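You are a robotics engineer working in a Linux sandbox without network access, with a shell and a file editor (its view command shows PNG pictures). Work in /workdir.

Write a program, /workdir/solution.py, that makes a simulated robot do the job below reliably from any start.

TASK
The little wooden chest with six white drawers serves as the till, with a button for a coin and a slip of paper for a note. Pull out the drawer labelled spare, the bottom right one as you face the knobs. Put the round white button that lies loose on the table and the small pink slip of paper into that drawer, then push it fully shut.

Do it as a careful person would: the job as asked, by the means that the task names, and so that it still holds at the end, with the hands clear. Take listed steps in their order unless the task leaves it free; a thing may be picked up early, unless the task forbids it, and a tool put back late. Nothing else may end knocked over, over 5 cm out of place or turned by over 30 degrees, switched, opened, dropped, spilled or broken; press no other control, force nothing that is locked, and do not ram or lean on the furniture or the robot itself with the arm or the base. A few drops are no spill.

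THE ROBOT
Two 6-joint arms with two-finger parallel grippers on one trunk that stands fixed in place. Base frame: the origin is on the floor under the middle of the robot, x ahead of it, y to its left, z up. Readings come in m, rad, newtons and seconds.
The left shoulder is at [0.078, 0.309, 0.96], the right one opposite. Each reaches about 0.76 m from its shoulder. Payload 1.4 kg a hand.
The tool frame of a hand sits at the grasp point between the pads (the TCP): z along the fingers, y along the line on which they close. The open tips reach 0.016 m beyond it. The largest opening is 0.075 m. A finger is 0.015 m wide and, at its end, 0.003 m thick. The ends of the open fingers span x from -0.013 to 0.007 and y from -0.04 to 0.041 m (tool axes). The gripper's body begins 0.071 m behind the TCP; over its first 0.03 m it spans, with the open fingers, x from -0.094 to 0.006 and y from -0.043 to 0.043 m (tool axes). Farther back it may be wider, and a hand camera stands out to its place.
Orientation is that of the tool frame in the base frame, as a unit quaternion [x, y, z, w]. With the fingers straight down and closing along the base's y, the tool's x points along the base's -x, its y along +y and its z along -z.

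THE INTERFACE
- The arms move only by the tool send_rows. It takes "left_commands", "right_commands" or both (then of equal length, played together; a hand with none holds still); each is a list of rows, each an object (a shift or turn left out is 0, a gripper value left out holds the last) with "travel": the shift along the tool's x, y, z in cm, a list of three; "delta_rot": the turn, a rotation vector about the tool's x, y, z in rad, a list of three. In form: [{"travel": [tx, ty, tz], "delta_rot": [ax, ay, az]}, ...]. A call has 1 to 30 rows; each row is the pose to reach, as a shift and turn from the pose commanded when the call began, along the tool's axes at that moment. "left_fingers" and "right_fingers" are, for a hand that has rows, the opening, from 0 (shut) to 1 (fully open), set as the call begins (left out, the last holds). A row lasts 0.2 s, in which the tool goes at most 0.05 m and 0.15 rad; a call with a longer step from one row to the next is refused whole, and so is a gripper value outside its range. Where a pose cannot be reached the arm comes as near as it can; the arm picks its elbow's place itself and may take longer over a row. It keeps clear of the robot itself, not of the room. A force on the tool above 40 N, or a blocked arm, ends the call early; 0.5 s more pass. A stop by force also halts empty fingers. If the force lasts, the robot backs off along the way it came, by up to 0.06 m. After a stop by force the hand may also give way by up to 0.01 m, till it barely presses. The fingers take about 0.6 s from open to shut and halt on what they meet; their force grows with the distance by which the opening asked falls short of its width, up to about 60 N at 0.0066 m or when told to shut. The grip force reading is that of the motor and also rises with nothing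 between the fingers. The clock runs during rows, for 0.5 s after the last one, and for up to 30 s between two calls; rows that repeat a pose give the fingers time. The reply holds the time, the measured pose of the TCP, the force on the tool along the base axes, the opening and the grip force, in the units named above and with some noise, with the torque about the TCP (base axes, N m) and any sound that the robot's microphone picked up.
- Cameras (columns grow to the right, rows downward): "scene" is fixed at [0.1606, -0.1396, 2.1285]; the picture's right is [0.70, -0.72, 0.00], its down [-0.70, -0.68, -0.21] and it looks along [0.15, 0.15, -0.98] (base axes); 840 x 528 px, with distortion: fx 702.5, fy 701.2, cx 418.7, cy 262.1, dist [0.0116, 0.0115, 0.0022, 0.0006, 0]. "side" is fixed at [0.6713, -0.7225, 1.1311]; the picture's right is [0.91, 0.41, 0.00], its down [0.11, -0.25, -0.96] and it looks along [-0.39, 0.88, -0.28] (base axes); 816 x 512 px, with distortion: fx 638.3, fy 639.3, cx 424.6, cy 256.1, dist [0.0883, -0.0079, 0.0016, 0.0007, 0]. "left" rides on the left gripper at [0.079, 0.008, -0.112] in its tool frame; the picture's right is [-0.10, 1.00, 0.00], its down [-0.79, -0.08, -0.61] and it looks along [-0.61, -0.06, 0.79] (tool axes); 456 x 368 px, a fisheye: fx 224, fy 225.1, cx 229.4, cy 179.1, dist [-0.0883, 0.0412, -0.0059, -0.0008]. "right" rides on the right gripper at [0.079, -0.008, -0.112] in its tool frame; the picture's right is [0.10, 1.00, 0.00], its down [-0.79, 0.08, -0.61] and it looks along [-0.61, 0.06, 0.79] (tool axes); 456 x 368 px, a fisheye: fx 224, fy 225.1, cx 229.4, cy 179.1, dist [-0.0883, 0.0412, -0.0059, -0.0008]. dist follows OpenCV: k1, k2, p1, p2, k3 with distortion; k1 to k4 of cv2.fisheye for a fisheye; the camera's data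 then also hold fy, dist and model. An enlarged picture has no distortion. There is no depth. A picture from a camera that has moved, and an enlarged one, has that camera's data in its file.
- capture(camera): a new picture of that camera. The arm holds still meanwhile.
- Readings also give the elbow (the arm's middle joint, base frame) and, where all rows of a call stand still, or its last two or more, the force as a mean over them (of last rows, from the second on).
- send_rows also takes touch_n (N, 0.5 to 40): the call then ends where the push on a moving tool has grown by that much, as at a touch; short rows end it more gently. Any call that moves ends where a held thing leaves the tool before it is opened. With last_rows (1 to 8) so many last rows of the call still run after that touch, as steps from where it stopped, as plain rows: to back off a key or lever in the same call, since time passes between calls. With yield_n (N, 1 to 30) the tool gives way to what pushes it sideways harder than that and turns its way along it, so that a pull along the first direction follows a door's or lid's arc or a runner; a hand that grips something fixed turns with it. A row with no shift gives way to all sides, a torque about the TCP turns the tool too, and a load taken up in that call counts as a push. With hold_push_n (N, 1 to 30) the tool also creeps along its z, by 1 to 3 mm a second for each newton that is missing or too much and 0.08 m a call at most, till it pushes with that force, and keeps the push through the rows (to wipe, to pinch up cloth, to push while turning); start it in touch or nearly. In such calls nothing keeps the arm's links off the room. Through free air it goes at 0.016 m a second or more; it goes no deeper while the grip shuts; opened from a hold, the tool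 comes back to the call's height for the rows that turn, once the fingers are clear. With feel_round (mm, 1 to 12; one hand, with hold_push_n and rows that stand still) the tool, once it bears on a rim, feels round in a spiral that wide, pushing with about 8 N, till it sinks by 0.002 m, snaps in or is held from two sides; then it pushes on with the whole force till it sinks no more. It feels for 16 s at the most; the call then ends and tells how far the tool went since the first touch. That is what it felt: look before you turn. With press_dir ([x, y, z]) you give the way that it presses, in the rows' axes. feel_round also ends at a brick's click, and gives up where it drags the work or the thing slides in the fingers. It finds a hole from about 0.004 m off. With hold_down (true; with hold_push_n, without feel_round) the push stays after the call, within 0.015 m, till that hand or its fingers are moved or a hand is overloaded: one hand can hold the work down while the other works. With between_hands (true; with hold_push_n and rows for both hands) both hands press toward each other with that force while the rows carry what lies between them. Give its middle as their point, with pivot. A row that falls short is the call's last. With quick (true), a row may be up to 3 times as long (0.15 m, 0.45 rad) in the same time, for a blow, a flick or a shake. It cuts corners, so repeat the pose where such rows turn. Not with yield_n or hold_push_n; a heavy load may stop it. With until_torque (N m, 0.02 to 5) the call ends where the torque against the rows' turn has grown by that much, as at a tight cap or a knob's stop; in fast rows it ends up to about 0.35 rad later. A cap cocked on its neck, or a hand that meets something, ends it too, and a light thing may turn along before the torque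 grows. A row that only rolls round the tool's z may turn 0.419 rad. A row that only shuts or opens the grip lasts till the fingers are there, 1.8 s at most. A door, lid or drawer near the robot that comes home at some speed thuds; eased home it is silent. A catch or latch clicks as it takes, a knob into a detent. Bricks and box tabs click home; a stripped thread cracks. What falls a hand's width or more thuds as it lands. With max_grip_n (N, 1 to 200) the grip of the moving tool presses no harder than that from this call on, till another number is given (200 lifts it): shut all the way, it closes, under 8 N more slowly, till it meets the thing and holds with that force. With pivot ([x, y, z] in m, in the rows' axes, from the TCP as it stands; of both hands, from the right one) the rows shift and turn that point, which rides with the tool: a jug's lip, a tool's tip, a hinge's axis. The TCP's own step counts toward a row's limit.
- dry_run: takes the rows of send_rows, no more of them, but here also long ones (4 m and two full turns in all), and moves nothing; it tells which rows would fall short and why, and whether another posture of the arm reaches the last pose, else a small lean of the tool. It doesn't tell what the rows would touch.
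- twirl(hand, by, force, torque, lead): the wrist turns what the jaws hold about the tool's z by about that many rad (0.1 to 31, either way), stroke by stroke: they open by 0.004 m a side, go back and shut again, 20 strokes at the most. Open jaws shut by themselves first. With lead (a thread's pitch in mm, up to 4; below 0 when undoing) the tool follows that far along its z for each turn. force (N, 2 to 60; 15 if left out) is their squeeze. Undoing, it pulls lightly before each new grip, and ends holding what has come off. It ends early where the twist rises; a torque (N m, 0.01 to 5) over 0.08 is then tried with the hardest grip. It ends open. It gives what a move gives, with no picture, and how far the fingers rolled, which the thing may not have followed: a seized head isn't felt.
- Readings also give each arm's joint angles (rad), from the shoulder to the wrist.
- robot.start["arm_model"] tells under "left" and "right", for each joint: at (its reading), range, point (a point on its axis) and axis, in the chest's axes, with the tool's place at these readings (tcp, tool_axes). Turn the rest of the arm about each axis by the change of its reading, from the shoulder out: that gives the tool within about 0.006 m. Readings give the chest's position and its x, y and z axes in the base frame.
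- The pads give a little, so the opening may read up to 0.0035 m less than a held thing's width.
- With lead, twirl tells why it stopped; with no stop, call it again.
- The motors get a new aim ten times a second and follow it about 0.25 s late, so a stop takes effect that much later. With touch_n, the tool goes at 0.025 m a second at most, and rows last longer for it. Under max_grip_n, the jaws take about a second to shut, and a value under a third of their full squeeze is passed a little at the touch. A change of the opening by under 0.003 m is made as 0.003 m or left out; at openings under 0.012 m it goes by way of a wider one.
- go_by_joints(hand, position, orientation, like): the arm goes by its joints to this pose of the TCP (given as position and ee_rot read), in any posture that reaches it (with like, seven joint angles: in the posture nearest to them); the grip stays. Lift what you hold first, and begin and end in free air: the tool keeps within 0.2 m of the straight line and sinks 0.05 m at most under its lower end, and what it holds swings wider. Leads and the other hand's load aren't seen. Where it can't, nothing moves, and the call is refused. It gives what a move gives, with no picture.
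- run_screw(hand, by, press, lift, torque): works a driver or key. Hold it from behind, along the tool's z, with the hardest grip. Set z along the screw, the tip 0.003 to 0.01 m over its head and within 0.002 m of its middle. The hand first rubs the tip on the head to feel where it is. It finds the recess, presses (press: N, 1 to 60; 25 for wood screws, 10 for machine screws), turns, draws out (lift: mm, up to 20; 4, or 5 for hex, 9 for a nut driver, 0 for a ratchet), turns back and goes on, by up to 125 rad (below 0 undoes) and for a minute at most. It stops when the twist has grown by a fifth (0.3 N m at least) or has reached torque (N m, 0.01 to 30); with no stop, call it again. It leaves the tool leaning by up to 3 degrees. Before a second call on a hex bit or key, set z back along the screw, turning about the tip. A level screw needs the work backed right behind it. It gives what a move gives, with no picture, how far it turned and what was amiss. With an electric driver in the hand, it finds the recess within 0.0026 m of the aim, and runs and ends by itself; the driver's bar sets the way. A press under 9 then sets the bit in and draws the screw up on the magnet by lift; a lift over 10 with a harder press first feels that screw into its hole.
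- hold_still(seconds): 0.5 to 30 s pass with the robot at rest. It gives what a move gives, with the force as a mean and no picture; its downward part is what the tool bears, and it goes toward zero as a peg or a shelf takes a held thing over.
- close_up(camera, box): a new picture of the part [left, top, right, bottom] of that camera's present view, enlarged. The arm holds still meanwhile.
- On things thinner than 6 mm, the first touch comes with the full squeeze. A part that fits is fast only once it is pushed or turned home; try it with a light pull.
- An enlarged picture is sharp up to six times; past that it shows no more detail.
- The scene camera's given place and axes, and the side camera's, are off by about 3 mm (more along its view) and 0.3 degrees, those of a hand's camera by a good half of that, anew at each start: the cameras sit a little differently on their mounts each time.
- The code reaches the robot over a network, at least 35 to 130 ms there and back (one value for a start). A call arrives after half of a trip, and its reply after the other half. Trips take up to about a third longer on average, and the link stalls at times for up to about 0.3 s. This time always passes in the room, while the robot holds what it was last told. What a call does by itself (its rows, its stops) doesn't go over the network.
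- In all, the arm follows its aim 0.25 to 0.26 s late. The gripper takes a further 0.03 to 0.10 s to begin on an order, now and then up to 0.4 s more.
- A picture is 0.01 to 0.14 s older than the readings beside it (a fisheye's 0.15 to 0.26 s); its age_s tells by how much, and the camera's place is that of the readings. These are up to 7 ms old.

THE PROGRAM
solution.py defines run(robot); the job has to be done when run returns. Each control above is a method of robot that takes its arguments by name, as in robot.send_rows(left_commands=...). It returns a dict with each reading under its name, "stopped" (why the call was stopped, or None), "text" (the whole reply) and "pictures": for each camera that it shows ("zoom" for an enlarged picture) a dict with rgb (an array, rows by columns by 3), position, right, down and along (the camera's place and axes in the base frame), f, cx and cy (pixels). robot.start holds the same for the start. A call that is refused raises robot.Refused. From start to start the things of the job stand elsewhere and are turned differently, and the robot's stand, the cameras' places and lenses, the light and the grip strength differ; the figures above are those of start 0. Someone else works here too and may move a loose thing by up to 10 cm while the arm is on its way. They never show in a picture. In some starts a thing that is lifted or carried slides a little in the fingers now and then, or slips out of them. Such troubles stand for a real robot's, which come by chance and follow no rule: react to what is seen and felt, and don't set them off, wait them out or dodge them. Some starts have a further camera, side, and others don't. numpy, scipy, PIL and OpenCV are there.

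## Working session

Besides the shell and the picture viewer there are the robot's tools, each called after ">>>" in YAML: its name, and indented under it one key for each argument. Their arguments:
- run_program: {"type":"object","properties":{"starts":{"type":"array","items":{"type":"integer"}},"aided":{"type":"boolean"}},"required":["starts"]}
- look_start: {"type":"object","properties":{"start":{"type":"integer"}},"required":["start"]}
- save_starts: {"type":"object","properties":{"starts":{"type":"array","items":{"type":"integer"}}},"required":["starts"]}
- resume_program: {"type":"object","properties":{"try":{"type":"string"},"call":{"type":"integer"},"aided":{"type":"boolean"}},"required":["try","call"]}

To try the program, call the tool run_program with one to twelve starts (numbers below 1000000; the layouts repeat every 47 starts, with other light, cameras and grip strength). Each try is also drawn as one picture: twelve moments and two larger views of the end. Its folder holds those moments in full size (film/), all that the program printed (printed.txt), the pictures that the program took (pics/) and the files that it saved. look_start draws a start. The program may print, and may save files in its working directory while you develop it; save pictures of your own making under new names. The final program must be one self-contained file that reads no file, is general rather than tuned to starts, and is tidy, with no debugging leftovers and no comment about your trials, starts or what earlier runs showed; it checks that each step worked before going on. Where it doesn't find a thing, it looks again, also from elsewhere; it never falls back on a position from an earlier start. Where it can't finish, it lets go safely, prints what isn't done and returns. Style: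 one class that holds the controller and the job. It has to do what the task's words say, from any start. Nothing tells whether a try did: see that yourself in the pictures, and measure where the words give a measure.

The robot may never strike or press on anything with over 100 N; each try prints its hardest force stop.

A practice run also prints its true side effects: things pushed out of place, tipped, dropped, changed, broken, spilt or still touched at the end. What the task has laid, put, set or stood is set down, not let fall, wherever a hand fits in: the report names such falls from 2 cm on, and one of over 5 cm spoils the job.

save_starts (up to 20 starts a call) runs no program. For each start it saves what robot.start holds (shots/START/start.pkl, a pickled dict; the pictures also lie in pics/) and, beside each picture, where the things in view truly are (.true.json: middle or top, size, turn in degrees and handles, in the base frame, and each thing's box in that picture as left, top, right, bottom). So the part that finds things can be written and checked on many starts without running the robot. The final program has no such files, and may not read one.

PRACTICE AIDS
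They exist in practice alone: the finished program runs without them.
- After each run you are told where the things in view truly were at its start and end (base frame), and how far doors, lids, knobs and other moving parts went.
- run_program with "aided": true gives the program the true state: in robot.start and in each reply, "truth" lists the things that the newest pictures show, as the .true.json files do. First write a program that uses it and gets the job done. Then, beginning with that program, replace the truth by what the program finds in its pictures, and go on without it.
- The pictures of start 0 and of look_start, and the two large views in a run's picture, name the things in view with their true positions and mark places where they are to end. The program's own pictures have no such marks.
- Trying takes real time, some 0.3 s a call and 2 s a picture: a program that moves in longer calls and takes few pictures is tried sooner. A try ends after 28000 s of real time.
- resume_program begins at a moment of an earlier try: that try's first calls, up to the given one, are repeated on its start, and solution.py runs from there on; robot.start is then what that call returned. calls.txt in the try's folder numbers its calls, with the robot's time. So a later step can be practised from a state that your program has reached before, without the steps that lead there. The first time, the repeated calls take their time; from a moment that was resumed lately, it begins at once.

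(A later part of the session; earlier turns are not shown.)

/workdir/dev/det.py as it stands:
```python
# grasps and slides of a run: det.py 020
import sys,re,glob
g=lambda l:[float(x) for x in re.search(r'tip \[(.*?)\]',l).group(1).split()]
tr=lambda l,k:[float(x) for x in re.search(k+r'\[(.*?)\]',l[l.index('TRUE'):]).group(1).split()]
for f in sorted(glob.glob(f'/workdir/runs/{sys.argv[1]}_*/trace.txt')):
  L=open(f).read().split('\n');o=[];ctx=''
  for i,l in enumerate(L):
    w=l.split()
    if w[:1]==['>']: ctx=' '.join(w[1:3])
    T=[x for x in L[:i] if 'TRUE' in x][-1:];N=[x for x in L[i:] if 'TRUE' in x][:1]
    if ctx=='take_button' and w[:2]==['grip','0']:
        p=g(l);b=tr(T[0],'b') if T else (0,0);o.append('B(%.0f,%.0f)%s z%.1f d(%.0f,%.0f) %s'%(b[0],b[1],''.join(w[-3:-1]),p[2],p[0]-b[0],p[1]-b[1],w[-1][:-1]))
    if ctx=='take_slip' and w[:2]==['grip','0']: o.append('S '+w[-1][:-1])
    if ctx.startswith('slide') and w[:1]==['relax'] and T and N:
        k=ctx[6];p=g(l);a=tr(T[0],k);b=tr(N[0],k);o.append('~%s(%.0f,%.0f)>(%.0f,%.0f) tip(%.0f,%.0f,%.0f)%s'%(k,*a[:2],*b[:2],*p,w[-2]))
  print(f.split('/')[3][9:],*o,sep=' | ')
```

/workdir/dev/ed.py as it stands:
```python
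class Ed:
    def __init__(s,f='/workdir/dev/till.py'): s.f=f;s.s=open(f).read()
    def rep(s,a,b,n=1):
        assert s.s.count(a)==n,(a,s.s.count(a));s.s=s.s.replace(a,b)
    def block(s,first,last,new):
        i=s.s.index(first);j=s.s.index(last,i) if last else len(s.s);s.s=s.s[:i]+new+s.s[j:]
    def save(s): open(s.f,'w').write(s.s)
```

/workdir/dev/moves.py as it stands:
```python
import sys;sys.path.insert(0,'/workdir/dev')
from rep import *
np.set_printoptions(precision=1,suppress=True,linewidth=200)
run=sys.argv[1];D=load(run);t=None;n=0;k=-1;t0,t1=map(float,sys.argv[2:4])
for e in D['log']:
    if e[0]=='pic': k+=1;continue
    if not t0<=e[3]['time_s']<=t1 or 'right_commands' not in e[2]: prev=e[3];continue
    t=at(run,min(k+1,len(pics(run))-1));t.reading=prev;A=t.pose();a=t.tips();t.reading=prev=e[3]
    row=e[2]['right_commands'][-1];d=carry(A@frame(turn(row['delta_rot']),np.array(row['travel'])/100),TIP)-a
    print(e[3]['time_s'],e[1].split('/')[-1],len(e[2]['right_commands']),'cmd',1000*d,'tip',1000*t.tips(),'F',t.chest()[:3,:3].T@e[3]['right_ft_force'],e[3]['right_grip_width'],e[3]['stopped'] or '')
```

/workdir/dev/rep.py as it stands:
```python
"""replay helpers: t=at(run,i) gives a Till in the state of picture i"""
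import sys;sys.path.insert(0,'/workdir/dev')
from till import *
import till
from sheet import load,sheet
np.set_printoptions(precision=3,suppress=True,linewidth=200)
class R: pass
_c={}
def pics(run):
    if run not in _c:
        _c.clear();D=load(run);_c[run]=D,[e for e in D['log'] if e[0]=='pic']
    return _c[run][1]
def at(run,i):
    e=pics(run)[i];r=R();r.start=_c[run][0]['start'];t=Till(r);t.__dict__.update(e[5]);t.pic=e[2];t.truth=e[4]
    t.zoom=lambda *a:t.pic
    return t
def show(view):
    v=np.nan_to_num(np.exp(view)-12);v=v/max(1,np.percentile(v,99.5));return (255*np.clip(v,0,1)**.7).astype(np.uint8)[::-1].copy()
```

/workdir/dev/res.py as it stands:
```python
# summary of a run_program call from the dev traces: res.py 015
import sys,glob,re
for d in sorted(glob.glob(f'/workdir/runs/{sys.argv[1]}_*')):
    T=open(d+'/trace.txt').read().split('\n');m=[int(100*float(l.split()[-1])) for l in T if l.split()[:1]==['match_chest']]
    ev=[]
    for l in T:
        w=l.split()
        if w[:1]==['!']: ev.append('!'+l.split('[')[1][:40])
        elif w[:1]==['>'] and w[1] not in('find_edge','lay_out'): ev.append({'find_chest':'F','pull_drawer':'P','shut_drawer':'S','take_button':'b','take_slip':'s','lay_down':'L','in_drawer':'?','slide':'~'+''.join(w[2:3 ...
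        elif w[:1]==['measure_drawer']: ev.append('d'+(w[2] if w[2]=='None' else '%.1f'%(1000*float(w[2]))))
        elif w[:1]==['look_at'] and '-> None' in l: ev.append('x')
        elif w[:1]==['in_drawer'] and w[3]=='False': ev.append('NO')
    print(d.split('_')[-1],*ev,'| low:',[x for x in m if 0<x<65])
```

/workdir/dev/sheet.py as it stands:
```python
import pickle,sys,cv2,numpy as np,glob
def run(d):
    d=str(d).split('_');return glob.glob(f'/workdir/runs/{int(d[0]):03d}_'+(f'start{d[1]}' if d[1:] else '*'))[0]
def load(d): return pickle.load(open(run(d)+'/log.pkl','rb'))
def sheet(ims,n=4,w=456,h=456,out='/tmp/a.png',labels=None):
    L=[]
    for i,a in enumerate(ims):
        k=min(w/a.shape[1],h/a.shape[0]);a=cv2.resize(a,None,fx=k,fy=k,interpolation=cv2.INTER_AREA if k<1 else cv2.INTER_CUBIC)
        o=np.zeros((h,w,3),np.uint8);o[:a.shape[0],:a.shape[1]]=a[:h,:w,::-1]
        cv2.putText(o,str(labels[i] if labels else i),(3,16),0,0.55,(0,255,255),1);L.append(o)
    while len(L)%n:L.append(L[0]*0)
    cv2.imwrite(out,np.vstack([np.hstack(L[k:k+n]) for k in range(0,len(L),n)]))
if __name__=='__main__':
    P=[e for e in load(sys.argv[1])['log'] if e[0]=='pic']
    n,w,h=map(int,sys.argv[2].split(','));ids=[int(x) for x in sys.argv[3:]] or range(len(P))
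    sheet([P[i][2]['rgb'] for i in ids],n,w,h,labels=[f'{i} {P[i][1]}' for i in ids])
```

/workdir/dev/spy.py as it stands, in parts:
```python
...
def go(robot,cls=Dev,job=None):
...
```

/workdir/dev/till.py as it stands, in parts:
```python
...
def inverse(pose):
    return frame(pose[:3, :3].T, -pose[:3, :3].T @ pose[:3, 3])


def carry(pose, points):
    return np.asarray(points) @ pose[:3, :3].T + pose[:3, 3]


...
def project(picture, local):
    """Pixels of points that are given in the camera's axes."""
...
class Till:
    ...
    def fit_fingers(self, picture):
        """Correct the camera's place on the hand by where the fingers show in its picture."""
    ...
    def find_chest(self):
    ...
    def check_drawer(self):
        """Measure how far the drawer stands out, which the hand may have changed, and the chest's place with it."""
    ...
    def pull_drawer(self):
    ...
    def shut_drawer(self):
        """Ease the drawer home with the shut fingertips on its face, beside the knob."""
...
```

>>> run_program:
  starts: [162,146,164,170,172,186]
  aided: true

```text
start 162: the program ran to its end; ended at 236 s after 182 calls; force stops 0; side effects: none; picture: runs/021_start162/film.png
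truly, at the start (base frame, m): spare drawer middle [0.495, 0.065, 0.782], slid to 0.0 (shut 0.0, open 0.095); button middle [0.583, 0.018, 0.762], turned -64.0 degrees; pink offcut of collage paper middle [0.311, 0.071, 0.761], its own corners [[0.312, 0.042, 0.76], [0.337, 0.085, 0.76], [0.311, 0.1, 0.76], [0.286, 0.057, 0.76]], 100% lying open; papered torso middle [0.206, 0.553, 0.766], turned -45.0 degrees; brown offcut of collage paper middle [0.318, 0.58, 0.761], its own corners [[0.299, 0.558, 0.76], [0.346, 0.573, 0.76], [0.338, 0.601, 0.76], [0.29, 0.587, 0.76]], 100% lying open; white torso middle [0.153, 0.606, 0.766], turned -45.0 degrees; pearl flourish middle [0.266, 0.646, 0.762], turned -45.0 degrees; buds drawer middle [0.348, 0.212, 0.838], slid to 0.0 (shut 0.0, open 0.095); pearl flourish middle [0.237, 0.675, 0.762], turned -45.0 degrees; buttons drawer middle [0.495, 0.065, 0.838], slid to 0.0 (shut 0.0, open 0.095); blossoms drawer middle [0.421, 0.138, 0.838], slid to 0.0 (shut 0.0, open 0.095); flourish card middle [0.223, 0.689, 0.76], turned -45.0 degrees; rhinestone flourish middle [0.208, 0.704, 0.762], turned -45.0 degrees; bare torso middle [0.1, 0.659, 0.766], turned -45.0 degrees; glue sticks drawer middle [0.348, 0.212, 0.782], slid to 0.0 (shut 0.0, open 0.095); cameos drawer middle [0.421, 0.138, 0.782], slid to 0.0 (shut 0.0, open 0.095)
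truly, at the end (base frame, m): spare drawer middle [0.495, 0.065, 0.782], slid to 0.0 (shut 0.0, open 0.095); button middle [0.497, 0.066, 0.773], turned -83.0 degrees; pink offcut of collage paper middle [0.51, 0.066, 0.774], its own corners [[0.503, 0.038, 0.773], [0.538, 0.074, 0.771], [0.517, 0.095, 0.773], [0.482, 0.059, 0.776]], 100% lying open; buttons drawer middle [0.495, 0.065, 0.838], slid to 0.0 (shut 0.0, open 0.095); blossoms drawer middle [0.421, 0.138, 0.838], slid to 0.0 (shut 0.0, open 0.095); cameos drawer middle [0.421, 0.138, 0.782], slid to 0.0 (shut 0.0, open 0.095); papered torso middle [0.206, 0.553, 0.766], turned -45.0 degrees; trim chest middle [0.435, 0.152, 0.819], turned -45.0 degrees; white paper rose middle [0.662, 0.053, 0.772], turned -180.0 degrees; brown offcut of collage paper middle [0.318, 0.58, 0.761], its own corners [[0.299, 0.558, 0.76], [0.346, 0.573, 0.76], [0.338, 0.601, 0.76], [0.29, 0.587, 0.76]], 100% lying open; white paper rose middle [0.696, 0.019, 0.772], turned -82.0 degrees; white torso middle [0.153, 0.606, 0.766], turned -45.0 degrees; pearl flourish middle [0.266, 0.646, 0.762], turned -45.0 degrees; green rose tray middle [0.697, 0.053, 0.767], turned -45.0 degrees; buds drawer middle [0.348, 0.212, 0.838], slid to 0.0 (shut 0.0, open 0.095); white paper rose middle [0.697, 0.088, 0.772], turned -126.0 degrees
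truly, parts that move: spare drawer slides from 0 (shut) to 95 (open) mm: 0 at the start, 0 to 93.9 on the way, 0 at the end; buds drawer slides from 0 (shut) to 95 (open) mm: 0 at the start, 0 to 0 on the way, 0 at the end; buttons drawer slides from 0 (shut) to 95 (open) mm: 0 at the start, 0 to 0 on the way, 0 at the end; blossoms drawer slides from 0 (shut) to 95 (open) mm: 0 at the start, 0 to 0 on the way, 0 at the end; glue sticks drawer slides from 0 (shut) to 95 (open) mm: 0 at the start, 0 to 0 on the way, 0 at the end; cameos drawer slides from 0 (shut) to 95 (open) mm: 0 at the start, 0 to 0 on the way, 0 at the end
Done: the button and the slip are in the drawer, and it is shut.

start 146: the program ran to its end; ended at 262 s after 202 calls; force stops 0; side effects: none; picture: runs/021_start146/film.png
truly, at the start (base frame, m): spare drawer middle [0.459, 0.03, 0.782], slid to 0.0 (shut 0.0, open 0.095); button middle [0.357, -0.11, 0.762], turned 57.0 degrees; pink offcut of collage paper middle [0.276, 0.035, 0.761], its own corners [[0.276, 0.006, 0.76], [0.301, 0.05, 0.76], [0.275, 0.065, 0.76], [0.25, 0.021, 0.76]], 100% lying open; buds drawer middle [0.312, 0.177, 0.838], slid to 0.0 (shut 0.0, open 0.095); blossoms drawer middle [0.386, 0.103, 0.838], slid to 0.0 (shut 0.0, open 0.095); trim chest middle [0.4, 0.117, 0.819], turned -45.0 degrees; glue sticks drawer middle [0.312, 0.177, 0.782], slid to 0.0 (shut 0.0, open 0.095); cameos drawer middle [0.386, 0.103, 0.782], slid to 0.0 (shut 0.0, open 0.095); buttons drawer middle [0.459, 0.03, 0.838], slid to 0.0 (shut 0.0, open 0.095); pearl-trimmed dress form middle [0.581, 0.314, 0.872], turned -57.0 degrees; peach-rose dress form middle [0.504, 0.361, 0.779], turned -38.0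 degrees; white paper rose middle [0.627, 0.018, 0.772], turned -180.0 degrees
truly, at the end (base frame, m): spare drawer middle [0.459, 0.03, 0.782], slid to 0.0 (shut 0.0, open 0.095); button middle [0.464, 0.033, 0.773], turned 21.0 degrees; pink offcut of collage paper middle [0.477, 0.029, 0.774], its own corners [[0.471, 0.0, 0.772], [0.505, 0.037, 0.771], [0.483, 0.057, 0.774], [0.449, 0.02, 0.776]], 100% lying open; buttons drawer middle [0.459, 0.03, 0.838], slid to 0.0 (shut 0.0, open 0.095); blossoms drawer middle [0.386, 0.103, 0.838], slid to 0.0 (shut 0.0, open 0.095); cameos drawer middle [0.386, 0.103, 0.782], slid to 0.0 (shut 0.0, open 0.095); trim chest middle [0.4, 0.117, 0.819], turned -45.0 degrees; brown offcut of collage paper middle [0.283, 0.544, 0.761], its own corners [[0.263, 0.523, 0.76], [0.311, 0.537, 0.76], [0.302, 0.566, 0.76], [0.255, 0.552, 0.76]], 100% lying open; papered torso middle [0.171, 0.517, 0.766], turned -45.0 degrees; white paper rose middle [0.627, 0.018, 0.772], turned -180.0 degrees; white paper rose middle [0.66, -0.016, 0.772], turned -82.0 degrees; pearl flourish middle [0.23, 0.611, 0.762], turned -45.0 degrees; green rose tray middle [0.661, 0.018, 0.767], turned -45.0 degrees; white torso middle [0.118, 0.57, 0.766], turned -45.0 degrees; buds drawer middle [0.312, 0.177, 0.838], slid to 0.0 (shut 0.0, open 0.095); white paper rose middle [0.661, 0.053, 0.772], turned -126.0 degrees
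truly, parts that move: spare drawer slides from 0 (shut) to 95 (open) mm: 0 at the start, 0 to 95 on the way, 0 at the end; buds drawer slides from 0 (shut) to 95 (open) mm: 0 at the start, 0 to 0 on the way, 0 at the end; blossoms drawer slides from 0 (shut) to 95 (open) mm: 0 at the start, 0 to 0 on the way, 0 at the end; glue sticks drawer slides from 0 (shut) to 95 (open) mm: 0 at the start, 0 to 0 on the way, 0 at the end; cameos drawer slides from 0 (shut) to 95 (open) mm: 0 at the start, 0 to 0 on the way, 0 at the end; buttons drawer slides from 0 (shut) to 95 (open) mm: 0 at the start, 0 to 0 on the way, 0 at the end
Done: the button and the slip are in the drawer, and it is shut.

start 164: the program ran to its end; ended at 253 s after 199 calls; force stops 0; side effects: none; picture: runs/021_start164/film.png
truly, at the start (base frame, m): spare drawer middle [0.459, 0.03, 0.782], slid to 0.0 (shut 0.0, open 0.095); button middle [0.448, -0.093, 0.762], turned -169.0 degrees; pink offcut of collage paper middle [0.276, 0.035, 0.761], its own corners [[0.276, 0.006, 0.76], [0.301, 0.05, 0.76], [0.275, 0.065, 0.76], [0.25, 0.021, 0.76]], 100% lying open; brown offcut of collage paper middle [0.283, 0.545, 0.761], its own corners [[0.263, 0.523, 0.76], [0.311, 0.538, 0.76], [0.302, 0.566, 0.76], [0.254, 0.552, 0.76]], 100% lying open; papered torso middle [0.171, 0.517, 0.766], turned -45.0 degrees; buttons drawer middle [0.459, 0.03, 0.838], slid to 0.0 (shut 0.0, open 0.095); blossoms drawer middle [0.386, 0.103, 0.838], slid to 0.0 (shut 0.0, open 0.095); pearl flourish middle [0.23, 0.611, 0.762], turned -45.0 degrees; white torso middle [0.118, 0.57, 0.766], turned -45.0 degrees; pearl flourish middle [0.201, 0.64, 0.762], turned -45.0 degrees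; buds drawer middle [0.312, 0.177, 0.838], slid to 0.0 (shut 0.0, open 0.095); trim chest middle [0.399, 0.117, 0.819], turned -45.0 degrees; cameos drawer middle [0.386, 0.103, 0.782], slid to 0.0 (shut 0.0, open 0.095); flourish card middle [0.187, 0.654, 0.76], turned -45.0 degrees; peach-rose dress form middle [0.503, 0.361, 0.779], turned -38.0 degrees; rhinestone flourish middle [0.172, 0.669, 0.762], turned -45.0 degrees
truly, at the end (base frame, m): spare drawer middle [0.459, 0.03, 0.782], slid to 0.0 (shut 0.0, open 0.095); button middle [0.46, 0.032, 0.773], turned 155.0 degrees; pink offcut of collage paper middle [0.473, 0.032, 0.775], its own corners [[0.469, 0.004, 0.774], [0.5, 0.043, 0.771], [0.476, 0.061, 0.774], [0.446, 0.022, 0.779]], 100% lying open; buttons drawer middle [0.459, 0.03, 0.838], slid to 0.0 (shut 0.0, open 0.095); blossoms drawer middle [0.386, 0.103, 0.838], slid to 0.0 (shut 0.0, open 0.095); cameos drawer middle [0.386, 0.103, 0.782], slid to 0.0 (shut 0.0, open 0.095); trim chest middle [0.399, 0.117, 0.819], turned -45.0 degrees; brown offcut of collage paper middle [0.283, 0.545, 0.761], its own corners [[0.263, 0.523, 0.76], [0.311, 0.538, 0.76], [0.302, 0.566, 0.76], [0.254, 0.552, 0.76]], 100% lying open; papered torso middle [0.171, 0.517, 0.766], turned -45.0 degrees; white paper rose middle [0.627, 0.018, 0.772], turned -180.0 degrees; white paper rose middle [0.66, -0.016, 0.772], turned -82.0 degrees; pearl flourish middle [0.23, 0.611, 0.762], turned -45.0 degrees; green rose tray middle [0.661, 0.018, 0.767], turned -45.0 degrees; white torso middle [0.118, 0.57, 0.766], turned -45.0 degrees; pearl flourish middle [0.201, 0.64, 0.762], turned -45.0 degrees; buds drawer middle [0.312, 0.177, 0.838], slid to 0.0 (shut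 0.0, open 0.095)
truly, parts that move: spare drawer slides from 0 (shut) to 95 (open) mm: 0 at the start, 0 to 95 on the way, 0 at the end; buttons drawer slides from 0 (shut) to 95 (open) mm: 0 at the start, 0 to 0 on the way, 0 at the end; blossoms drawer slides from 0 (shut) to 95 (open) mm: 0 at the start, 0 to 0 on the way, 0 at the end; buds drawer slides from 0 (shut) to 95 (open) mm: 0 at the start, 0 to 0 on the way, 0 at the end; cameos drawer slides from 0 (shut) to 95 (open) mm: 0 at the start, 0 to 0 on the way, 0 at the end; glue sticks drawer slides from 0 (shut) to 95 (open) mm: 0 at the start, 0 to 0 on the way, 0 at the end
Done: the button and the slip are in the drawer, and it is shut.

start 170: the program ran to its end; ended at 224 s after 166 calls; force stops 0; side effects: none; picture: runs/021_start170/film.png
truly, at the start (base frame, m): spare drawer middle [0.424, 0.065, 0.782], slid to 0.0 (shut 0.0, open 0.095); button middle [0.557, -0.048, 0.762], turned 64.0 degrees; pink offcut of collage paper middle [0.24, 0.071, 0.761], its own corners [[0.241, 0.042, 0.76], [0.266, 0.085, 0.76], [0.24, 0.1, 0.76], [0.215, 0.057, 0.76]], 100% lying open; brown offcut of collage paper middle [0.247, 0.58, 0.761], its own corners [[0.228, 0.558, 0.76], [0.276, 0.573, 0.76], [0.267, 0.601, 0.76], [0.219, 0.587, 0.76]], 100% lying open; papered torso middle [0.136, 0.553, 0.766], turned -45.0 degrees; buds drawer middle [0.277, 0.212, 0.838], slid to 0.0 (shut 0.0, open 0.095); peach-rose dress form middle [0.468, 0.396, 0.779], turned -38.0 degrees; pearl flourish middle [0.195, 0.646, 0.762], turned -45.0 degrees; glue sticks drawer middle [0.277, 0.212, 0.782], slid to 0.0 (shut 0.0, open 0.095); pearl-trimmed dress form middle [0.546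, 0.35, 0.872], turned -57.0 degrees; white torso middle [0.082, 0.606, 0.766], turned -45.0 degrees; pearl flourish middle [0.166, 0.675, 0.762], turned -45.0 degrees; kraft paper sheet middle [0.499, 0.414, 0.761], its own corners [[0.183, 0.433, 0.76], [0.528, 0.087, 0.76], [0.826, 0.385, 0.76], [0.481, 0.73, 0.76]], 100% lying open; flourish card middle [0.152, 0.689, 0.76], turned -45.0 degrees; trim chest middle [0.364, 0.152, 0.819], turned -45.0 degrees; blossoms drawer middle [0.351, 0.138, 0.838], slid to 0.0 (shut 0.0, open 0.095)
truly, at the end (base frame, m): spare drawer middle [0.424, 0.065, 0.782], slid to -0.0 (shut 0.0, open 0.095); button middle [0.42, 0.061, 0.773], turned 46.0 degrees; pink offcut of collage paper middle [0.439, 0.067, 0.774], its own corners [[0.433, 0.039, 0.774], [0.467, 0.075, 0.771], [0.445, 0.096, 0.772], [0.411, 0.059, 0.775]], 100% lying open; buttons drawer middle [0.424, 0.065, 0.838], slid to 0.0 (shut 0.0, open 0.095); blossoms drawer middle [0.351, 0.138, 0.838], slid to 0.0 (shut 0.0, open 0.095); cameos drawer middle [0.351, 0.138, 0.782], slid to 0.0 (shut 0.0, open 0.095); trim chest middle [0.364, 0.152, 0.819], turned -45.0 degrees; white paper rose middle [0.592, 0.053, 0.772], turned -180.0 degrees; brown offcut of collage paper middle [0.247, 0.58, 0.761], its own corners [[0.228, 0.558, 0.76], [0.276, 0.573, 0.76], [0.267, 0.601, 0.76], [0.219, 0.587, 0.76]], 100% lying open; white paper rose middle [0.625, 0.019, 0.772], turned -82.0 degrees; papered torso middle [0.136, 0.553, 0.766], turned -45.0 degrees; buds drawer middle [0.277, 0.212, 0.838], slid to 0.0 (shut 0.0, open 0.095); green rose tray middle [0.626, 0.053, 0.767], turned -45.0 degrees; peach-rose dress form middle [0.468, 0.396, 0.779], turned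 -38.0 degrees; pearl flourish middle [0.195, 0.646, 0.762], turned -45.0 degrees; white paper rose middle [0.626, 0.088, 0.772], turned -126.0 degrees
truly, parts that move: spare drawer slides from 0 (shut) to 95 (open) mm: 0 at the start, 0 to 93.8 on the way, -0 at the end; buds drawer slides from 0 (shut) to 95 (open) mm: 0 at the start, 0 to 0 on the way, 0 at the end; glue sticks drawer slides from 0 (shut) to 95 (open) mm: 0 at the start, 0 to 0 on the way, 0 at the end; blossoms drawer slides from 0 (shut) to 95 (open) mm: 0 at the start, 0 to 0 on the way, 0 at the end; buttons drawer slides from 0 (shut) to 95 (open) mm: 0 at the start, 0 to 0 on the way, 0 at the end; cameos drawer slides from 0 (shut) to 95 (open) mm: 0 at the start, 0 to 0 on the way, 0 at the end
Done: the button and the slip are in the drawer, and it is shut.

start 172: the program ran to its end; ended at 253 s after 196 calls; force stops 0; side effects: none; picture: runs/021_start172/film.png
truly, at the start (base frame, m): spare drawer middle [0.427, 0.062, 0.782], slid to 0.0 (shut 0.0, open 0.095); button middle [0.396, -0.055, 0.762], turned -61.0 degrees; pink offcut of collage paper middle [0.24, 0.071, 0.761], its own corners [[0.241, 0.042, 0.76], [0.266, 0.085, 0.76], [0.24, 0.1, 0.76], [0.215, 0.057, 0.76]], 100% lying open; brown offcut of collage paper middle [0.247, 0.58, 0.761], its own corners [[0.228, 0.558, 0.76], [0.276, 0.573, 0.76], [0.267, 0.601, 0.76], [0.219, 0.587, 0.76]], 100% lying open; papered torso middle [0.136, 0.553, 0.766], turned -45.0 degrees; buds drawer middle [0.279, 0.208, 0.838], slid to 0.0001 (shut 0.0, open 0.095); peach-rose dress form middle [0.468, 0.396, 0.779], turned -38.0 degrees; pearl flourish middle [0.195, 0.646, 0.762], turned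 -45.0 degrees; pearl-trimmed dress form middle [0.546, 0.35, 0.872], turned -57.0 degrees; glue sticks drawer middle [0.279, 0.209, 0.782], slid to 0.0001 (shut 0.0, open 0.095); white torso middle [0.082, 0.606, 0.766], turned -45.0 degrees; pearl flourish middle [0.166, 0.675, 0.762], turned -45.0 degrees; kraft paper sheet middle [0.499, 0.414, 0.761], its own corners [[0.183, 0.433, 0.76], [0.528, 0.087, 0.76], [0.826, 0.385, 0.76], [0.481, 0.73, 0.76]], 100% lying open; flourish card middle [0.152, 0.689, 0.76], turned -45.0 degrees; trim chest middle [0.367, 0.149, 0.819], turned -45.0 degrees; rhinestone flourish middle [0.137, 0.704, 0.762], turned -45.0 degrees
truly, at the end (base frame, m): spare drawer middle [0.427, 0.062, 0.782], slid to 0.0 (shut 0.0, open 0.095); button middle [0.427, 0.062, 0.773], turned -102.0 degrees; pink offcut of collage paper middle [0.444, 0.059, 0.774], its own corners [[0.438, 0.031, 0.772], [0.472, 0.068, 0.771], [0.45, 0.088, 0.773], [0.416, 0.051, 0.776]], 100% lying open; buttons drawer middle [0.427, 0.062, 0.838], slid to 0.0 (shut 0.0, open 0.095); blossoms drawer middle [0.353, 0.135, 0.838], slid to 0.0 (shut 0.0, open 0.095); cameos drawer middle [0.353, 0.135, 0.782], slid to 0.0 (shut 0.0, open 0.095); trim chest middle [0.367, 0.149, 0.819], turned -45.0 degrees; brown offcut of collage paper middle [0.247, 0.58, 0.761], its own corners [[0.228, 0.558, 0.76], [0.276, 0.573, 0.76], [0.267, 0.601, 0.76], [0.219, 0.587, 0.76]], 100% lying open; white paper rose middle [0.592, 0.053, 0.772], turned -180.0 degrees; white paper rose middle [0.625, 0.019, 0.772], turned -82.0 degrees; papered torso middle [0.136, 0.553, 0.766], turned -45.0 degrees; buds drawer middle [0.279, 0.208, 0.838], slid to 0.0001 (shut 0.0, open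 0.095); green rose tray middle [0.626, 0.053, 0.767], turned -45.0 degrees; peach-rose dress form middle [0.468, 0.396, 0.779], turned -38.0 degrees; pearl flourish middle [0.195, 0.646, 0.762], turned -45.0 degrees; white paper rose middle [0.626, 0.088, 0.772], turned -126.0 degrees
truly, parts that move: spare drawer slides from 0 (shut) to 95 (open) mm: 0 at the start, 0 to 93.3 on the way, 0 at the end; buds drawer slides from 0 (shut) to 95 (open) mm: 0.1 at the start, 0.1 to 0.1 on the way, 0.1 at the end; glue sticks drawer slides from 0 (shut) to 95 (open) mm: 0.1 at the start, 0.1 to 0.1 on the way, 0.1 at the end; buttons drawer slides from 0 (shut) to 95 (open) mm: 0 at the start, 0 to 0 on the way, 0 at the end; blossoms drawer slides from 0 (shut) to 95 (open) mm: 0 at the start, 0 to 0 on the way, 0 at the end; cameos drawer slides from 0 (shut) to 95 (open) mm: 0 at the start, 0 to 0 on the way, 0 at the end
Done: the button and the slip are in the drawer, and it is shut.

start 186: the program ran to its end; ended at 225 s after 177 calls; force stops 0; side effects: none; picture: runs/021_start186/film.png
truly, at the start (base frame, m): spare drawer middle [0.459, 0.03, 0.782], slid to 0.0 (shut 0.0, open 0.095); button middle [0.564, -0.065, 0.762], turned 141.0 degrees; pink offcut of collage paper middle [0.276, 0.035, 0.761], its own corners [[0.276, 0.006, 0.76], [0.301, 0.05, 0.76], [0.275, 0.065, 0.76], [0.25, 0.021, 0.76]], 100% lying open; buds drawer middle [0.312, 0.177, 0.838], slid to 0.0 (shut 0.0, open 0.095); blossoms drawer middle [0.386, 0.103, 0.838], slid to 0.0 (shut 0.0, open 0.095); trim chest middle [0.399, 0.117, 0.819], turned -45.0 degrees; glue sticks drawer middle [0.312, 0.177, 0.782], slid to 0.0 (shut 0.0, open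 0.095); cameos drawer middle [0.386, 0.103, 0.782], slid to 0.0 (shut 0.0, open 0.095); buttons drawer middle [0.459, 0.03, 0.838], slid to 0.0 (shut 0.0, open 0.095); pearl-trimmed dress form middle [0.581, 0.315, 0.872], turned -57.0 degrees; peach-rose dress form middle [0.503, 0.361, 0.779], turned -38.0 degrees; white paper rose middle [0.627, 0.018, 0.772], turned -180.0 degrees
truly, at the end (base frame, m): spare drawer middle [0.459, 0.03, 0.782], slid to -0.0 (shut 0.0, open 0.095); button middle [0.459, 0.03, 0.773], turned 123.0 degrees; pink offcut of collage paper middle [0.474, 0.029, 0.774], its own corners [[0.467, 0.001, 0.773], [0.503, 0.036, 0.771], [0.482, 0.057, 0.773], [0.446, 0.022, 0.776]], 100% lying open; buttons drawer middle [0.459, 0.03, 0.838], slid to 0.0 (shut 0.0, open 0.095); blossoms drawer middle [0.386, 0.103, 0.838], slid to 0.0 (shut 0.0, open 0.095); cameos drawer middle [0.386, 0.103, 0.782], slid to 0.0 (shut 0.0, open 0.095); brown offcut of collage paper middle [0.283, 0.545, 0.761], its own corners [[0.263, 0.523, 0.76], [0.311, 0.538, 0.76], [0.302, 0.566, 0.76], [0.254, 0.552, 0.76]], 100% lying open; trim chest middle [0.399, 0.117, 0.819], turned -45.0 degrees; papered torso middle [0.171, 0.517, 0.766], turned -45.0 degrees; white paper rose middle [0.627, 0.018, 0.772], turned -180.0 degrees; white paper rose middle [0.66, -0.016, 0.772], turned -82.0 degrees; pearl flourish middle [0.23, 0.611, 0.762], turned -45.0 degrees; green rose tray middle [0.661, 0.018, 0.767], turned -45.0 degrees; white torso middle [0.118, 0.57, 0.766], turned -45.0 degrees; pearl flourish middle [0.201, 0.64, 0.762], turned -45.0 degrees; white paper rose middle [0.661, 0.053, 0.772], turned -126.0 degrees
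truly, parts that move: spare drawer slides from 0 (shut) to 95 (open) mm: 0 at the start, 0 to 94.8 on the way, -0 at the end; buds drawer slides from 0 (shut) to 95 (open) mm: 0 at the start, 0 to 0 on the way, 0 at the end; blossoms drawer slides from 0 (shut) to 95 (open) mm: 0 at the start, 0 to 0 on the way, 0 at the end; glue sticks drawer slides from 0 (shut) to 95 (open) mm: 0 at the start, 0 to 0 on the way, 0 at the end; cameos drawer slides from 0 (shut) to 95 (open) mm: 0 at the start, 0 to 0 on the way, 0 at the end; buttons drawer slides from 0 (shut) to 95 (open) mm: 0 at the start, 0 to 0 on the way, 0 at the end
Done: the button and the slip are in the drawer, and it is shut.
```

```bash
cd /workdir/dev; python3 res.py 021; python3 det.py 021
```

```text
start146 F d0.0 b L ~s P d95.0 b L ? s ~s s L ? S !'heard: thud'] d0.0 | low: [55]
start162 F d0.0 b ~b ~s P d94.0 b L !'stopped in row 6 (right hand): the held ? s ~s s L ? S d-0.5 | low: [62]
start164 F d0.0 b L ~s P d95.0 b L ? s ~s s L ? S !'heard: thud'] d0.0 | low: [63, 54]
start170 F d0.0 ~s P d94.0 b L ? s ~s s L ? S d0.0 | low: [42]
start172 F d0.0 b L ~s P d94.0 b L ? s ~s s L ? S d0.5 | low: [63]
start186 F d0.0 ~s P d95.5 b L ? s ~s s L ? S d0.0 | low: [63]
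146 | B(26,-125)h110p15 z2.6 d(-2,-0) w20.6 | ~s(-134,-80)>(190,-116) tip(180,-106,16)p32 | B(158,-21)h110p15 z2.4 d(2,-4) w20.6 | ~s(190,-116)>(194,-148) tip(194,-138,6)p12 | S w1.4
162 | ~b(96,74)>(130,43) tip(138,46,17)p33 | ~s(-134,-80)>(185,-114) tip(183,-103,10)p31 | B(130,43)h109p35 z5.5 d(3,4) w20.4 | ~s(185,-114)>(197,-145) tip(195,-139,10)p11 | S w1.4
164 | B(79,-49)h109p46 z6.3 d(2,6) w20.7 | ~s(-133,-80)>(191,-118) tip(182,-106,16)p32 | B(159,-23)h108p16 z3.7 d(3,2) w20.7 | ~s(191,-118)>(193,-149) tip(193,-139,6)p12 | S w1.4
170 | ~s(-134,-80)>(189,-108) tip(179,-105,14)p32 | B(174,60)h109p36 z5.7 d(4,7) w20.5 | ~s(189,-108)>(196,-143) tip(194,-137,12)p12 | S w1.3
172 | B(61,-59)h110p36 z4.2 d(1,4) w20.4 | ~s(-139,-80)>(188,-120) tip(180,-108,13)p32 | B(160,-23)h109p15 z2.4 d(1,2) w20.7 | ~s(188,-120)>(199,-147) tip(198,-141,7)p11 | S w1.4
186 | ~s(-133,-80)>(190,-114) tip(180,-107,12)p32 | B(141,53)h99p25 z4.5 d(1,4) w20.8 | ~s(190,-114)>(193,-150) tip(191,-139,10)p12 | S w1.5
```

```bash
cd /workdir/dev; grep -B7 -A8 'the held' ../runs/021_start162/trace.txt | grep -v -e flat -e match_ch | sed -E 's/ +/ /g' | cut -c1-200; t=$(grep -B7 'the held' ../runs/021_start162/trace.txt | grep 'grip 0 ' | sed -E 's/.* t([0-9]+) tip.*/\1/'); python3 moves.py 21_162 $((t-8)) $((t+16)) | cut -c1-120; python3 - <<'E'
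import sys;sys.path.insert(0,'/workdir/dev')
from rep import *
for run in ('21_162','19_73'):
  M=[e for e in load(run)['log'] if e[0]=='move']
  i=[k for k,e in enumerate(M) if 'held' in (e[3]['stopped'] or '')][0]
  print([(e[3]['time_s'],e[3]['right_grip_width'],e[3]['right_finger_force']) for e in M[i-5:i+1]]);print(M[i][3]['text'][-330:])
E
```

```text
 look_at button [129.9 43. 0. ] -> [132.3 42.6 0. ] [104/28 t124 tip [133.4 25.1 39.3] h110 p35 w35.6] TRUE b[130.1 42.7 2. ] s[ 185.3 -114.3 1. ] d94 
 grip 0 -> None [108/28 t130 tip [132.9 46.9 5.5] h109 p35 w20.4] 
 relax [ 7.8 -21.6 32.8] -> None [109/28 t132 tip [138.9 26.7 25.9] h109 p34 w20.4] 
 take_button -> True [109/28 t132 tip [138.9 26.7 25.9] h109 p34 w20.4] cpu1
 > lay_down L13 (20,25,30,35) 0.055
 ! 112 ['stopped in row 6 (right hand): the held thing left the tool; the commanded pose is now the measured one']
 travel A -> stopped in row 6 (right hand): the held thing left the tool; the commanded pose is now the measured one [112/28 t139 tip [ 2.6 -48.4 76.3] h89 p35 w0.0] 
 lay_down L13 (20,25,30,35) -> None [112/28 t139 tip [ 2.6 -48.4 76.3] h89 p35 w0.0] cpu1
 > in_drawer button
 grip 0.075 -> None [115/28 t144 tip [ -1.9 -9.3 151.9] h92 p20 w75.0] 
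 travel A 0.075 -> None [115/28 t144 tip [ -1.9 -9.3 151.9] h92 p20 w75.0] 
 in_drawer button -> True [118/30 t145 tip [ -2. -9.1 151.1] h92 p20 w75.0] TRUE b[ 0.7 -45.7 13. ] s[ 185.3 -114.3 1. ] d94 cpu1
 > take_slip
122.4 travel 6 cmd [ 57.6 104.4 -67.8] tip [133.8  24.6  39. ] F [ -5.9 -11.3   0.4] 0.0356 
125.6 take_button 5 cmd [  0.2  12.5 -19.6] tip [136.4  38.   19.5] F [-4.5 -8.7  1.9] 0.0356 
126.8 take_button 3 cmd [-3.7  3.9 -9. ] tip [133.8  42.1  11.1] F [-2.3 -7.3  0.7] 0.0356 
128.2 take_button 4 cmd [ -1.9   1.8 -11. ] tip [132.7  45.5   5.5] F [ 0.2 -0.8  2. ] 0.0356 
130.3 grip 3 cmd [0. 0. 0.] tip [133.1  47.3   5.3] F [2.4 4.1 2.4] 0.0204 
132.3 relax 7 cmd [  9.1 -16.1  39.1] tip [139.2  27.1  25.6] F [ 2.6  7.6 -1.3] 0.0204 
134.5 travel 3 cmd [-0.2  3.3 54.2] tip [137.4  23.5  76. ] F [-0.7  0.7 -2.1] 0.0204 
135.9 travel 4 cmd [ -8.6 -91.8  10.5] tip [129.7 -67.3  85.5] F [ 3.3  7.9 -1.3] 0.0204 
138.8 travel 6 cmd [-134.7   24.1   -6.4] tip [  2.6 -48.4  76.3] F [ 0.8 -0.6  0.6] 0.0 stopped in row 6 (right hand): 
140.8 travel 6 cmd [130.5 -20.5  75.6] tip [130.2 -70.6 152.8] F [-4.7 -8.9 -2.2] 0.0 
142.6 travel 6 cmd [-133.9   62.9   -9.7] tip [ -1.3  -9.3 152.9] F [ -0.1 -12.2  -3. ] 0.0 
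144.2 grip 3 cmd [0. 0. 0.] tip [ -1.9  -9.3 151.9] F [ 0.4 -2.2  0. ] 0.075 
[(128.2, 0.0356, 0.2), (130.3, 0.0204, 16.3), (132.3, 0.0204, 16.0), (134.5, 0.0204, 16.0), (135.9, 0.0204, 16.6), (138.8, 0.0, 0.0)]
, 0.164, 1.487, -0.094]
right_elbow: [0.1668, -0.214, 1.1969]
right joints allow a turn about the tool's z of: [2.094, -1.92]
chest position: [0.0001, -0.0, 0.96]
chest axes: [[1.0, 0.0, 0.0], [0.0, 1.0, 0.0], [0.0, 0.0, 1.0]]
stopped in row 6 (right hand): the held thing left the tool; the commanded pose is now the measured one
[(366.3, 0.0356, 0.0), (368.6, 0.0204, 15.3), (370.5, 0.0204, 15.6), (372.4, 0.0204, 15.8), (374.2, 0.0204, 15.7), (375.6, 0.0, 0.4)]
]
right_elbow: [0.1751, -0.2439, 1.2009]
right joints allow a turn about the tool's z of: [2.443, -1.745]
chest position: [0.0001, 0.0001, 0.9601]
chest axes: [[1.0, 0.0, 0.0], [0.0, 1.0, 0.0], [0.0, 0.0, 1.0]]
stops so far: 5
stopped in row 4 (right hand): the held thing left the tool; the commanded pose is now the measured one
```

```bash
cd /workdir/dev; python3 - <<'E'
from ed import Ed
e=Ed()
e.rep("(beyond, 0.0007), (beyond, 0.0007))","(beyond, EASE), (beyond, EASE))")
e.rep("MAX_OPENING = 0.075\n","MAX_OPENING = 0.075\nEASE = 0.0007\n")
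e.save()
E
cat > ../solution.py <<'E'
import sys;sys.path.insert(0,'/workdir/dev')
from spy import *
def job(s):
    s.fit_fingers(s.lens);s.find_chest();s.check_drawer();o=[]
    for k in range(4):
        for v in (.0004,.0012,.002):
            s.pull_drawer();till.EASE=v;n=len(s.robot.log);s.shut_drawer()
            M=[e for e in s.robot.log[n:] if e[0]=='move' and e[1].endswith('shut_drawer')]
            o.append((v,[i for i,e in enumerate(M) if 'thud' in e[3]['text']]))
    print(sorted(o))
def run(robot): go(robot,job=job)
E
```

```text
(no output)
```

>>> run_program:
  starts: [143,148]
  aided: true

```text
start 143: the program ran to its end; ended at 690 s after 451 calls; force stops 0; side effects: none; picture: runs/022_start143/film.png
truly, at the start (base frame, m): spare drawer middle [0.459, 0.03, 0.782], slid to 0.0 (shut 0.0, open 0.095); button middle [0.487, -0.246, 0.762], turned -58.0 degrees; inside of the spare drawer top [0.461, 0.031, 0.77], turned -45.0 degrees; pink offcut of collage paper middle [0.276, 0.035, 0.761], its own corners [[0.276, 0.006, 0.76], [0.301, 0.05, 0.76], [0.275, 0.065, 0.76], [0.25, 0.021, 0.76]], 100% lying open; brown offcut of collage paper middle [0.283, 0.545, 0.761], its own corners [[0.263, 0.523, 0.76], [0.311, 0.538, 0.76], [0.302, 0.566, 0.76], [0.254, 0.552, 0.76]], 100% lying open; papered torso middle [0.171, 0.517, 0.766], turned -45.0 degrees; buds drawer middle [0.312, 0.177, 0.838], slid to 0.0 (shut 0.0, open 0.095); pearl flourish middle [0.23, 0.611, 0.762], turned -45.0 degrees; peach-rose dress form middle [0.503, 0.361, 0.779], turned -38.0 degrees; buttons drawer middle [0.459, 0.03, 0.838], slid to 0.0 (shut 0.0, open 0.095); white torso middle [0.118, 0.57, 0.766], turned -45.0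 degrees; glue sticks drawer middle [0.312, 0.177, 0.782], slid to 0.0 (shut 0.0, open 0.095); pearl flourish middle [0.201, 0.64, 0.762], turned -45.0 degrees; pearl-trimmed dress form middle [0.581, 0.315, 0.872], turned -57.0 degrees; blossoms drawer middle [0.386, 0.103, 0.838], slid to 0.0 (shut 0.0, open 0.095); flourish card middle [0.187, 0.654, 0.76], turned -45.0 degrees
truly, at the end (base frame, m): spare drawer middle [0.46, 0.03, 0.782], slid to -0.0 (shut 0.0, open 0.095); button middle [0.487, -0.246, 0.762], turned -58.0 degrees; pink offcut of collage paper middle [0.276, 0.035, 0.761], its own corners [[0.276, 0.006, 0.76], [0.301, 0.05, 0.76], [0.275, 0.065, 0.76], [0.25, 0.021, 0.76]], 100% lying open; buttons drawer middle [0.46, 0.03, 0.838], slid to 0.0 (shut 0.0, open 0.095); blossoms drawer middle [0.386, 0.103, 0.838], slid to 0.0 (shut 0.0, open 0.095); cameos drawer middle [0.386, 0.103, 0.782], slid to 0.0 (shut 0.0, open 0.095); trim chest middle [0.4, 0.117, 0.819], turned -45.0 degrees; brown offcut of collage paper middle [0.283, 0.545, 0.761], its own corners [[0.263, 0.523, 0.76], [0.311, 0.538, 0.76], [0.302, 0.566, 0.76], [0.254, 0.552, 0.76]], 100% lying open; white paper rose middle [0.627, 0.018, 0.772], turned -180.0 degrees; papered torso middle [0.171, 0.517, 0.766], turned -45.0 degrees; white paper rose middle [0.66, -0.016, 0.772], turned -82.0 degrees; buds drawer middle [0.313, 0.176, 0.838], slid to 0.0 (shut 0.0, open 0.095); green rose tray middle [0.661, 0.018, 0.767], turned -45.0 degrees; pearl flourish middle [0.23, 0.611, 0.762], turned -45.0 degrees; white paper rose middle [0.661, 0.053, 0.772], turned -126.0 degrees; peach-rose dress form middle [0.503, 0.361, 0.779], turned -38.0 degrees
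truly, parts that move: spare drawer slides from 0 (shut) to 95 (open) mm: 0 at the start, 0 to 95 on the way, -0 at the end; buds drawer slides from 0 (shut) to 95 (open) mm: 0 at the start, 0 to 0 on the way, 0 at the end; buttons drawer slides from 0 (shut) to 95 (open) mm: 0 at the start, 0 to 0 on the way, 0 at the end; glue sticks drawer slides from 0 (shut) to 95 (open) mm: 0 at the start, 0 to 0 on the way, 0 at the end; blossoms drawer slides from 0 (shut) to 95 (open) mm: 0 at the start, 0 to 0 on the way, 0 at the end; cameos drawer slides from 0 (shut) to 95 (open) mm: 0 at the start, 0 to 0 on the way, 0 at the end
[(0.0004, []), (0.0004, []), (0.0004, [2]), (0.0004, [2]), (0.0012, []), (0.0012, []), (0.0012, []), (0.0012, [2]), (0.002, []), (0.002, []), (0.002, []), (0.002, [])]

start 148: the program ran to its end; ended at 689 s after 447 calls; force stops 0; side effects: none; picture: runs/022_start148/film.png
truly, at the start (base frame, m): spare drawer middle [0.459, 0.1, 0.782], slid to 0.0 (shut 0.0, open 0.095); button middle [0.489, -0.161, 0.762], turned -113.0 degrees; pink offcut of collage paper middle [0.276, 0.106, 0.761], its own corners [[0.276, 0.077, 0.76], [0.301, 0.12, 0.76], [0.275, 0.135, 0.76], [0.25, 0.092, 0.76]], 100% lying open; buds drawer middle [0.312, 0.247, 0.838], slid to 0.0 (shut 0.0, open 0.095); papered torso middle [0.171, 0.588, 0.766], turned -45.0 degrees; brown offcut of collage paper middle [0.283, 0.615, 0.761], its own corners [[0.263, 0.594, 0.76], [0.311, 0.608, 0.76], [0.302, 0.637, 0.76], [0.255, 0.622, 0.76]], 100% lying open; glue sticks drawer middle [0.312, 0.247, 0.782], slid to 0.0 (shut 0.0, open 0.095); pearl flourish middle [0.23, 0.682, 0.762], turned -45.0 degrees; white torso middle [0.118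, 0.641, 0.766], turned -45.0 degrees; peach-rose dress form middle [0.504, 0.431, 0.779], turned -38.0 degrees; pearl flourish middle [0.201, 0.711, 0.762], turned -45.0 degrees; blossoms drawer middle [0.386, 0.174, 0.838], slid to 0.0 (shut 0.0, open 0.095); pearl-trimmed dress form middle [0.581, 0.385, 0.872], turned -57.0 degrees; trim chest middle [0.4, 0.187, 0.819], turned -45.0 degrees; flourish card middle [0.187, 0.725, 0.76], turned -45.0 degrees; kraft paper sheet middle [0.534, 0.45, 0.761], its own corners [[0.218, 0.468, 0.76], [0.564, 0.123, 0.76], [0.861, 0.421, 0.76], [0.516, 0.766, 0.76]], 100% lying open
truly, at the end (base frame, m): spare drawer middle [0.46, 0.1, 0.782], slid to -0.0 (shut 0.0, open 0.095); button middle [0.489, -0.161, 0.762], turned -113.0 degrees; pink offcut of collage paper middle [0.276, 0.106, 0.761], its own corners [[0.276, 0.077, 0.76], [0.301, 0.12, 0.76], [0.275, 0.135, 0.76], [0.25, 0.092, 0.76]], 100% lying open; buttons drawer middle [0.46, 0.1, 0.838], slid to 0.0 (shut 0.0, open 0.095); blossoms drawer middle [0.386, 0.174, 0.838], slid to 0.0 (shut 0.0, open 0.095); cameos drawer middle [0.386, 0.174, 0.782], slid to 0.0 (shut 0.0, open 0.095); trim chest middle [0.4, 0.187, 0.819], turned -45.0 degrees; white paper rose middle [0.627, 0.089, 0.772], turned -180.0 degrees; buds drawer middle [0.312, 0.247, 0.838], slid to 0.0 (shut 0.0, open 0.095); papered torso middle [0.171, 0.588, 0.766], turned -45.0 degrees; white paper rose middle [0.66, 0.054, 0.772], turned -82.0 degrees; brown offcut of collage paper middle [0.283, 0.615, 0.761], its own corners [[0.263, 0.594, 0.76], [0.311, 0.608, 0.76], [0.302, 0.637, 0.76], [0.255, 0.622, 0.76]], 100% lying open; green rose tray middle [0.661, 0.088, 0.767], turned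 -45.0 degrees; glue sticks drawer middle [0.312, 0.247, 0.782], slid to 0.0 (shut 0.0, open 0.095); white paper rose middle [0.661, 0.123, 0.772], turned -126.0 degrees; white paper rose middle [0.696, 0.089, 0.772], turned 36.0 degrees
truly, parts that move: spare drawer slides from 0 (shut) to 95 (open) mm: 0 at the start, 0 to 95 on the way, -0 at the end; buds drawer slides from 0 (shut) to 95 (open) mm: 0 at the start, 0 to 0.1 on the way, 0 at the end; glue sticks drawer slides from 0 (shut) to 95 (open) mm: 0 at the start, 0 to 0 on the way, 0 at the end; blossoms drawer slides from 0 (shut) to 95 (open) mm: 0 at the start, 0 to 0 on the way, 0 at the end; buttons drawer slides from 0 (shut) to 95 (open) mm: 0 at the start, 0 to 0.1 on the way, 0 at the end; cameos drawer slides from 0 (shut) to 95 (open) mm: 0 at the start, 0 to 0 on the way, 0 at the end
[(0.0004, []), (0.0004, []), (0.0004, []), (0.0004, []), (0.0012, [2]), (0.0012, [2]), (0.0012, [2]), (0.0012, [2]), (0.002, [2]), (0.002, [2]), (0.002, [2]), (0.002, [2])]
```

```bash
cd /workdir/dev; sed -n 107,114p ../runs/021_start162/calls.txt | cut -c1-110; cat > ../solution.py <<'E'
import cv2,numpy as np
def run(robot):
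    L=[]
    for k in range(6):
        p=robot.close_up(camera='right',box=[185,160,255,215])['pictures']['zoom']['rgb'];L.append(cv2.resize(p,(420,330))[...,::-1])
        r=robot.hold_still(seconds=3);print(r['time_s'],r['right_grip_width'],r['right_finger_force'],end=' | ')
    cv2.imwrite('hold.png',np.vstack([np.hstack(L[:3]),np.hstack(L[3:])]))
E
python3 - <<'E'
import sys;sys.path.insert(0,'/workdir/dev')
from rep import *
t=at('21_162',27);print(project(t.lens,carry(inverse(t.mount),[[0,0,.016],[0,.012,.016],[0,-.012,.016]])))
E
```

```text
107 128.2 s send_rows
108 130.3 s send_rows
109 132.3 s send_rows
110 134.5 s send_rows
111 135.9 s send_rows
112 138.8 s send_rows
113 140.8 s send_rows
114 142.6 s send_rows
[[230.174 154.881]
 [247.837 156.385]
 [212.351 153.493]]
```

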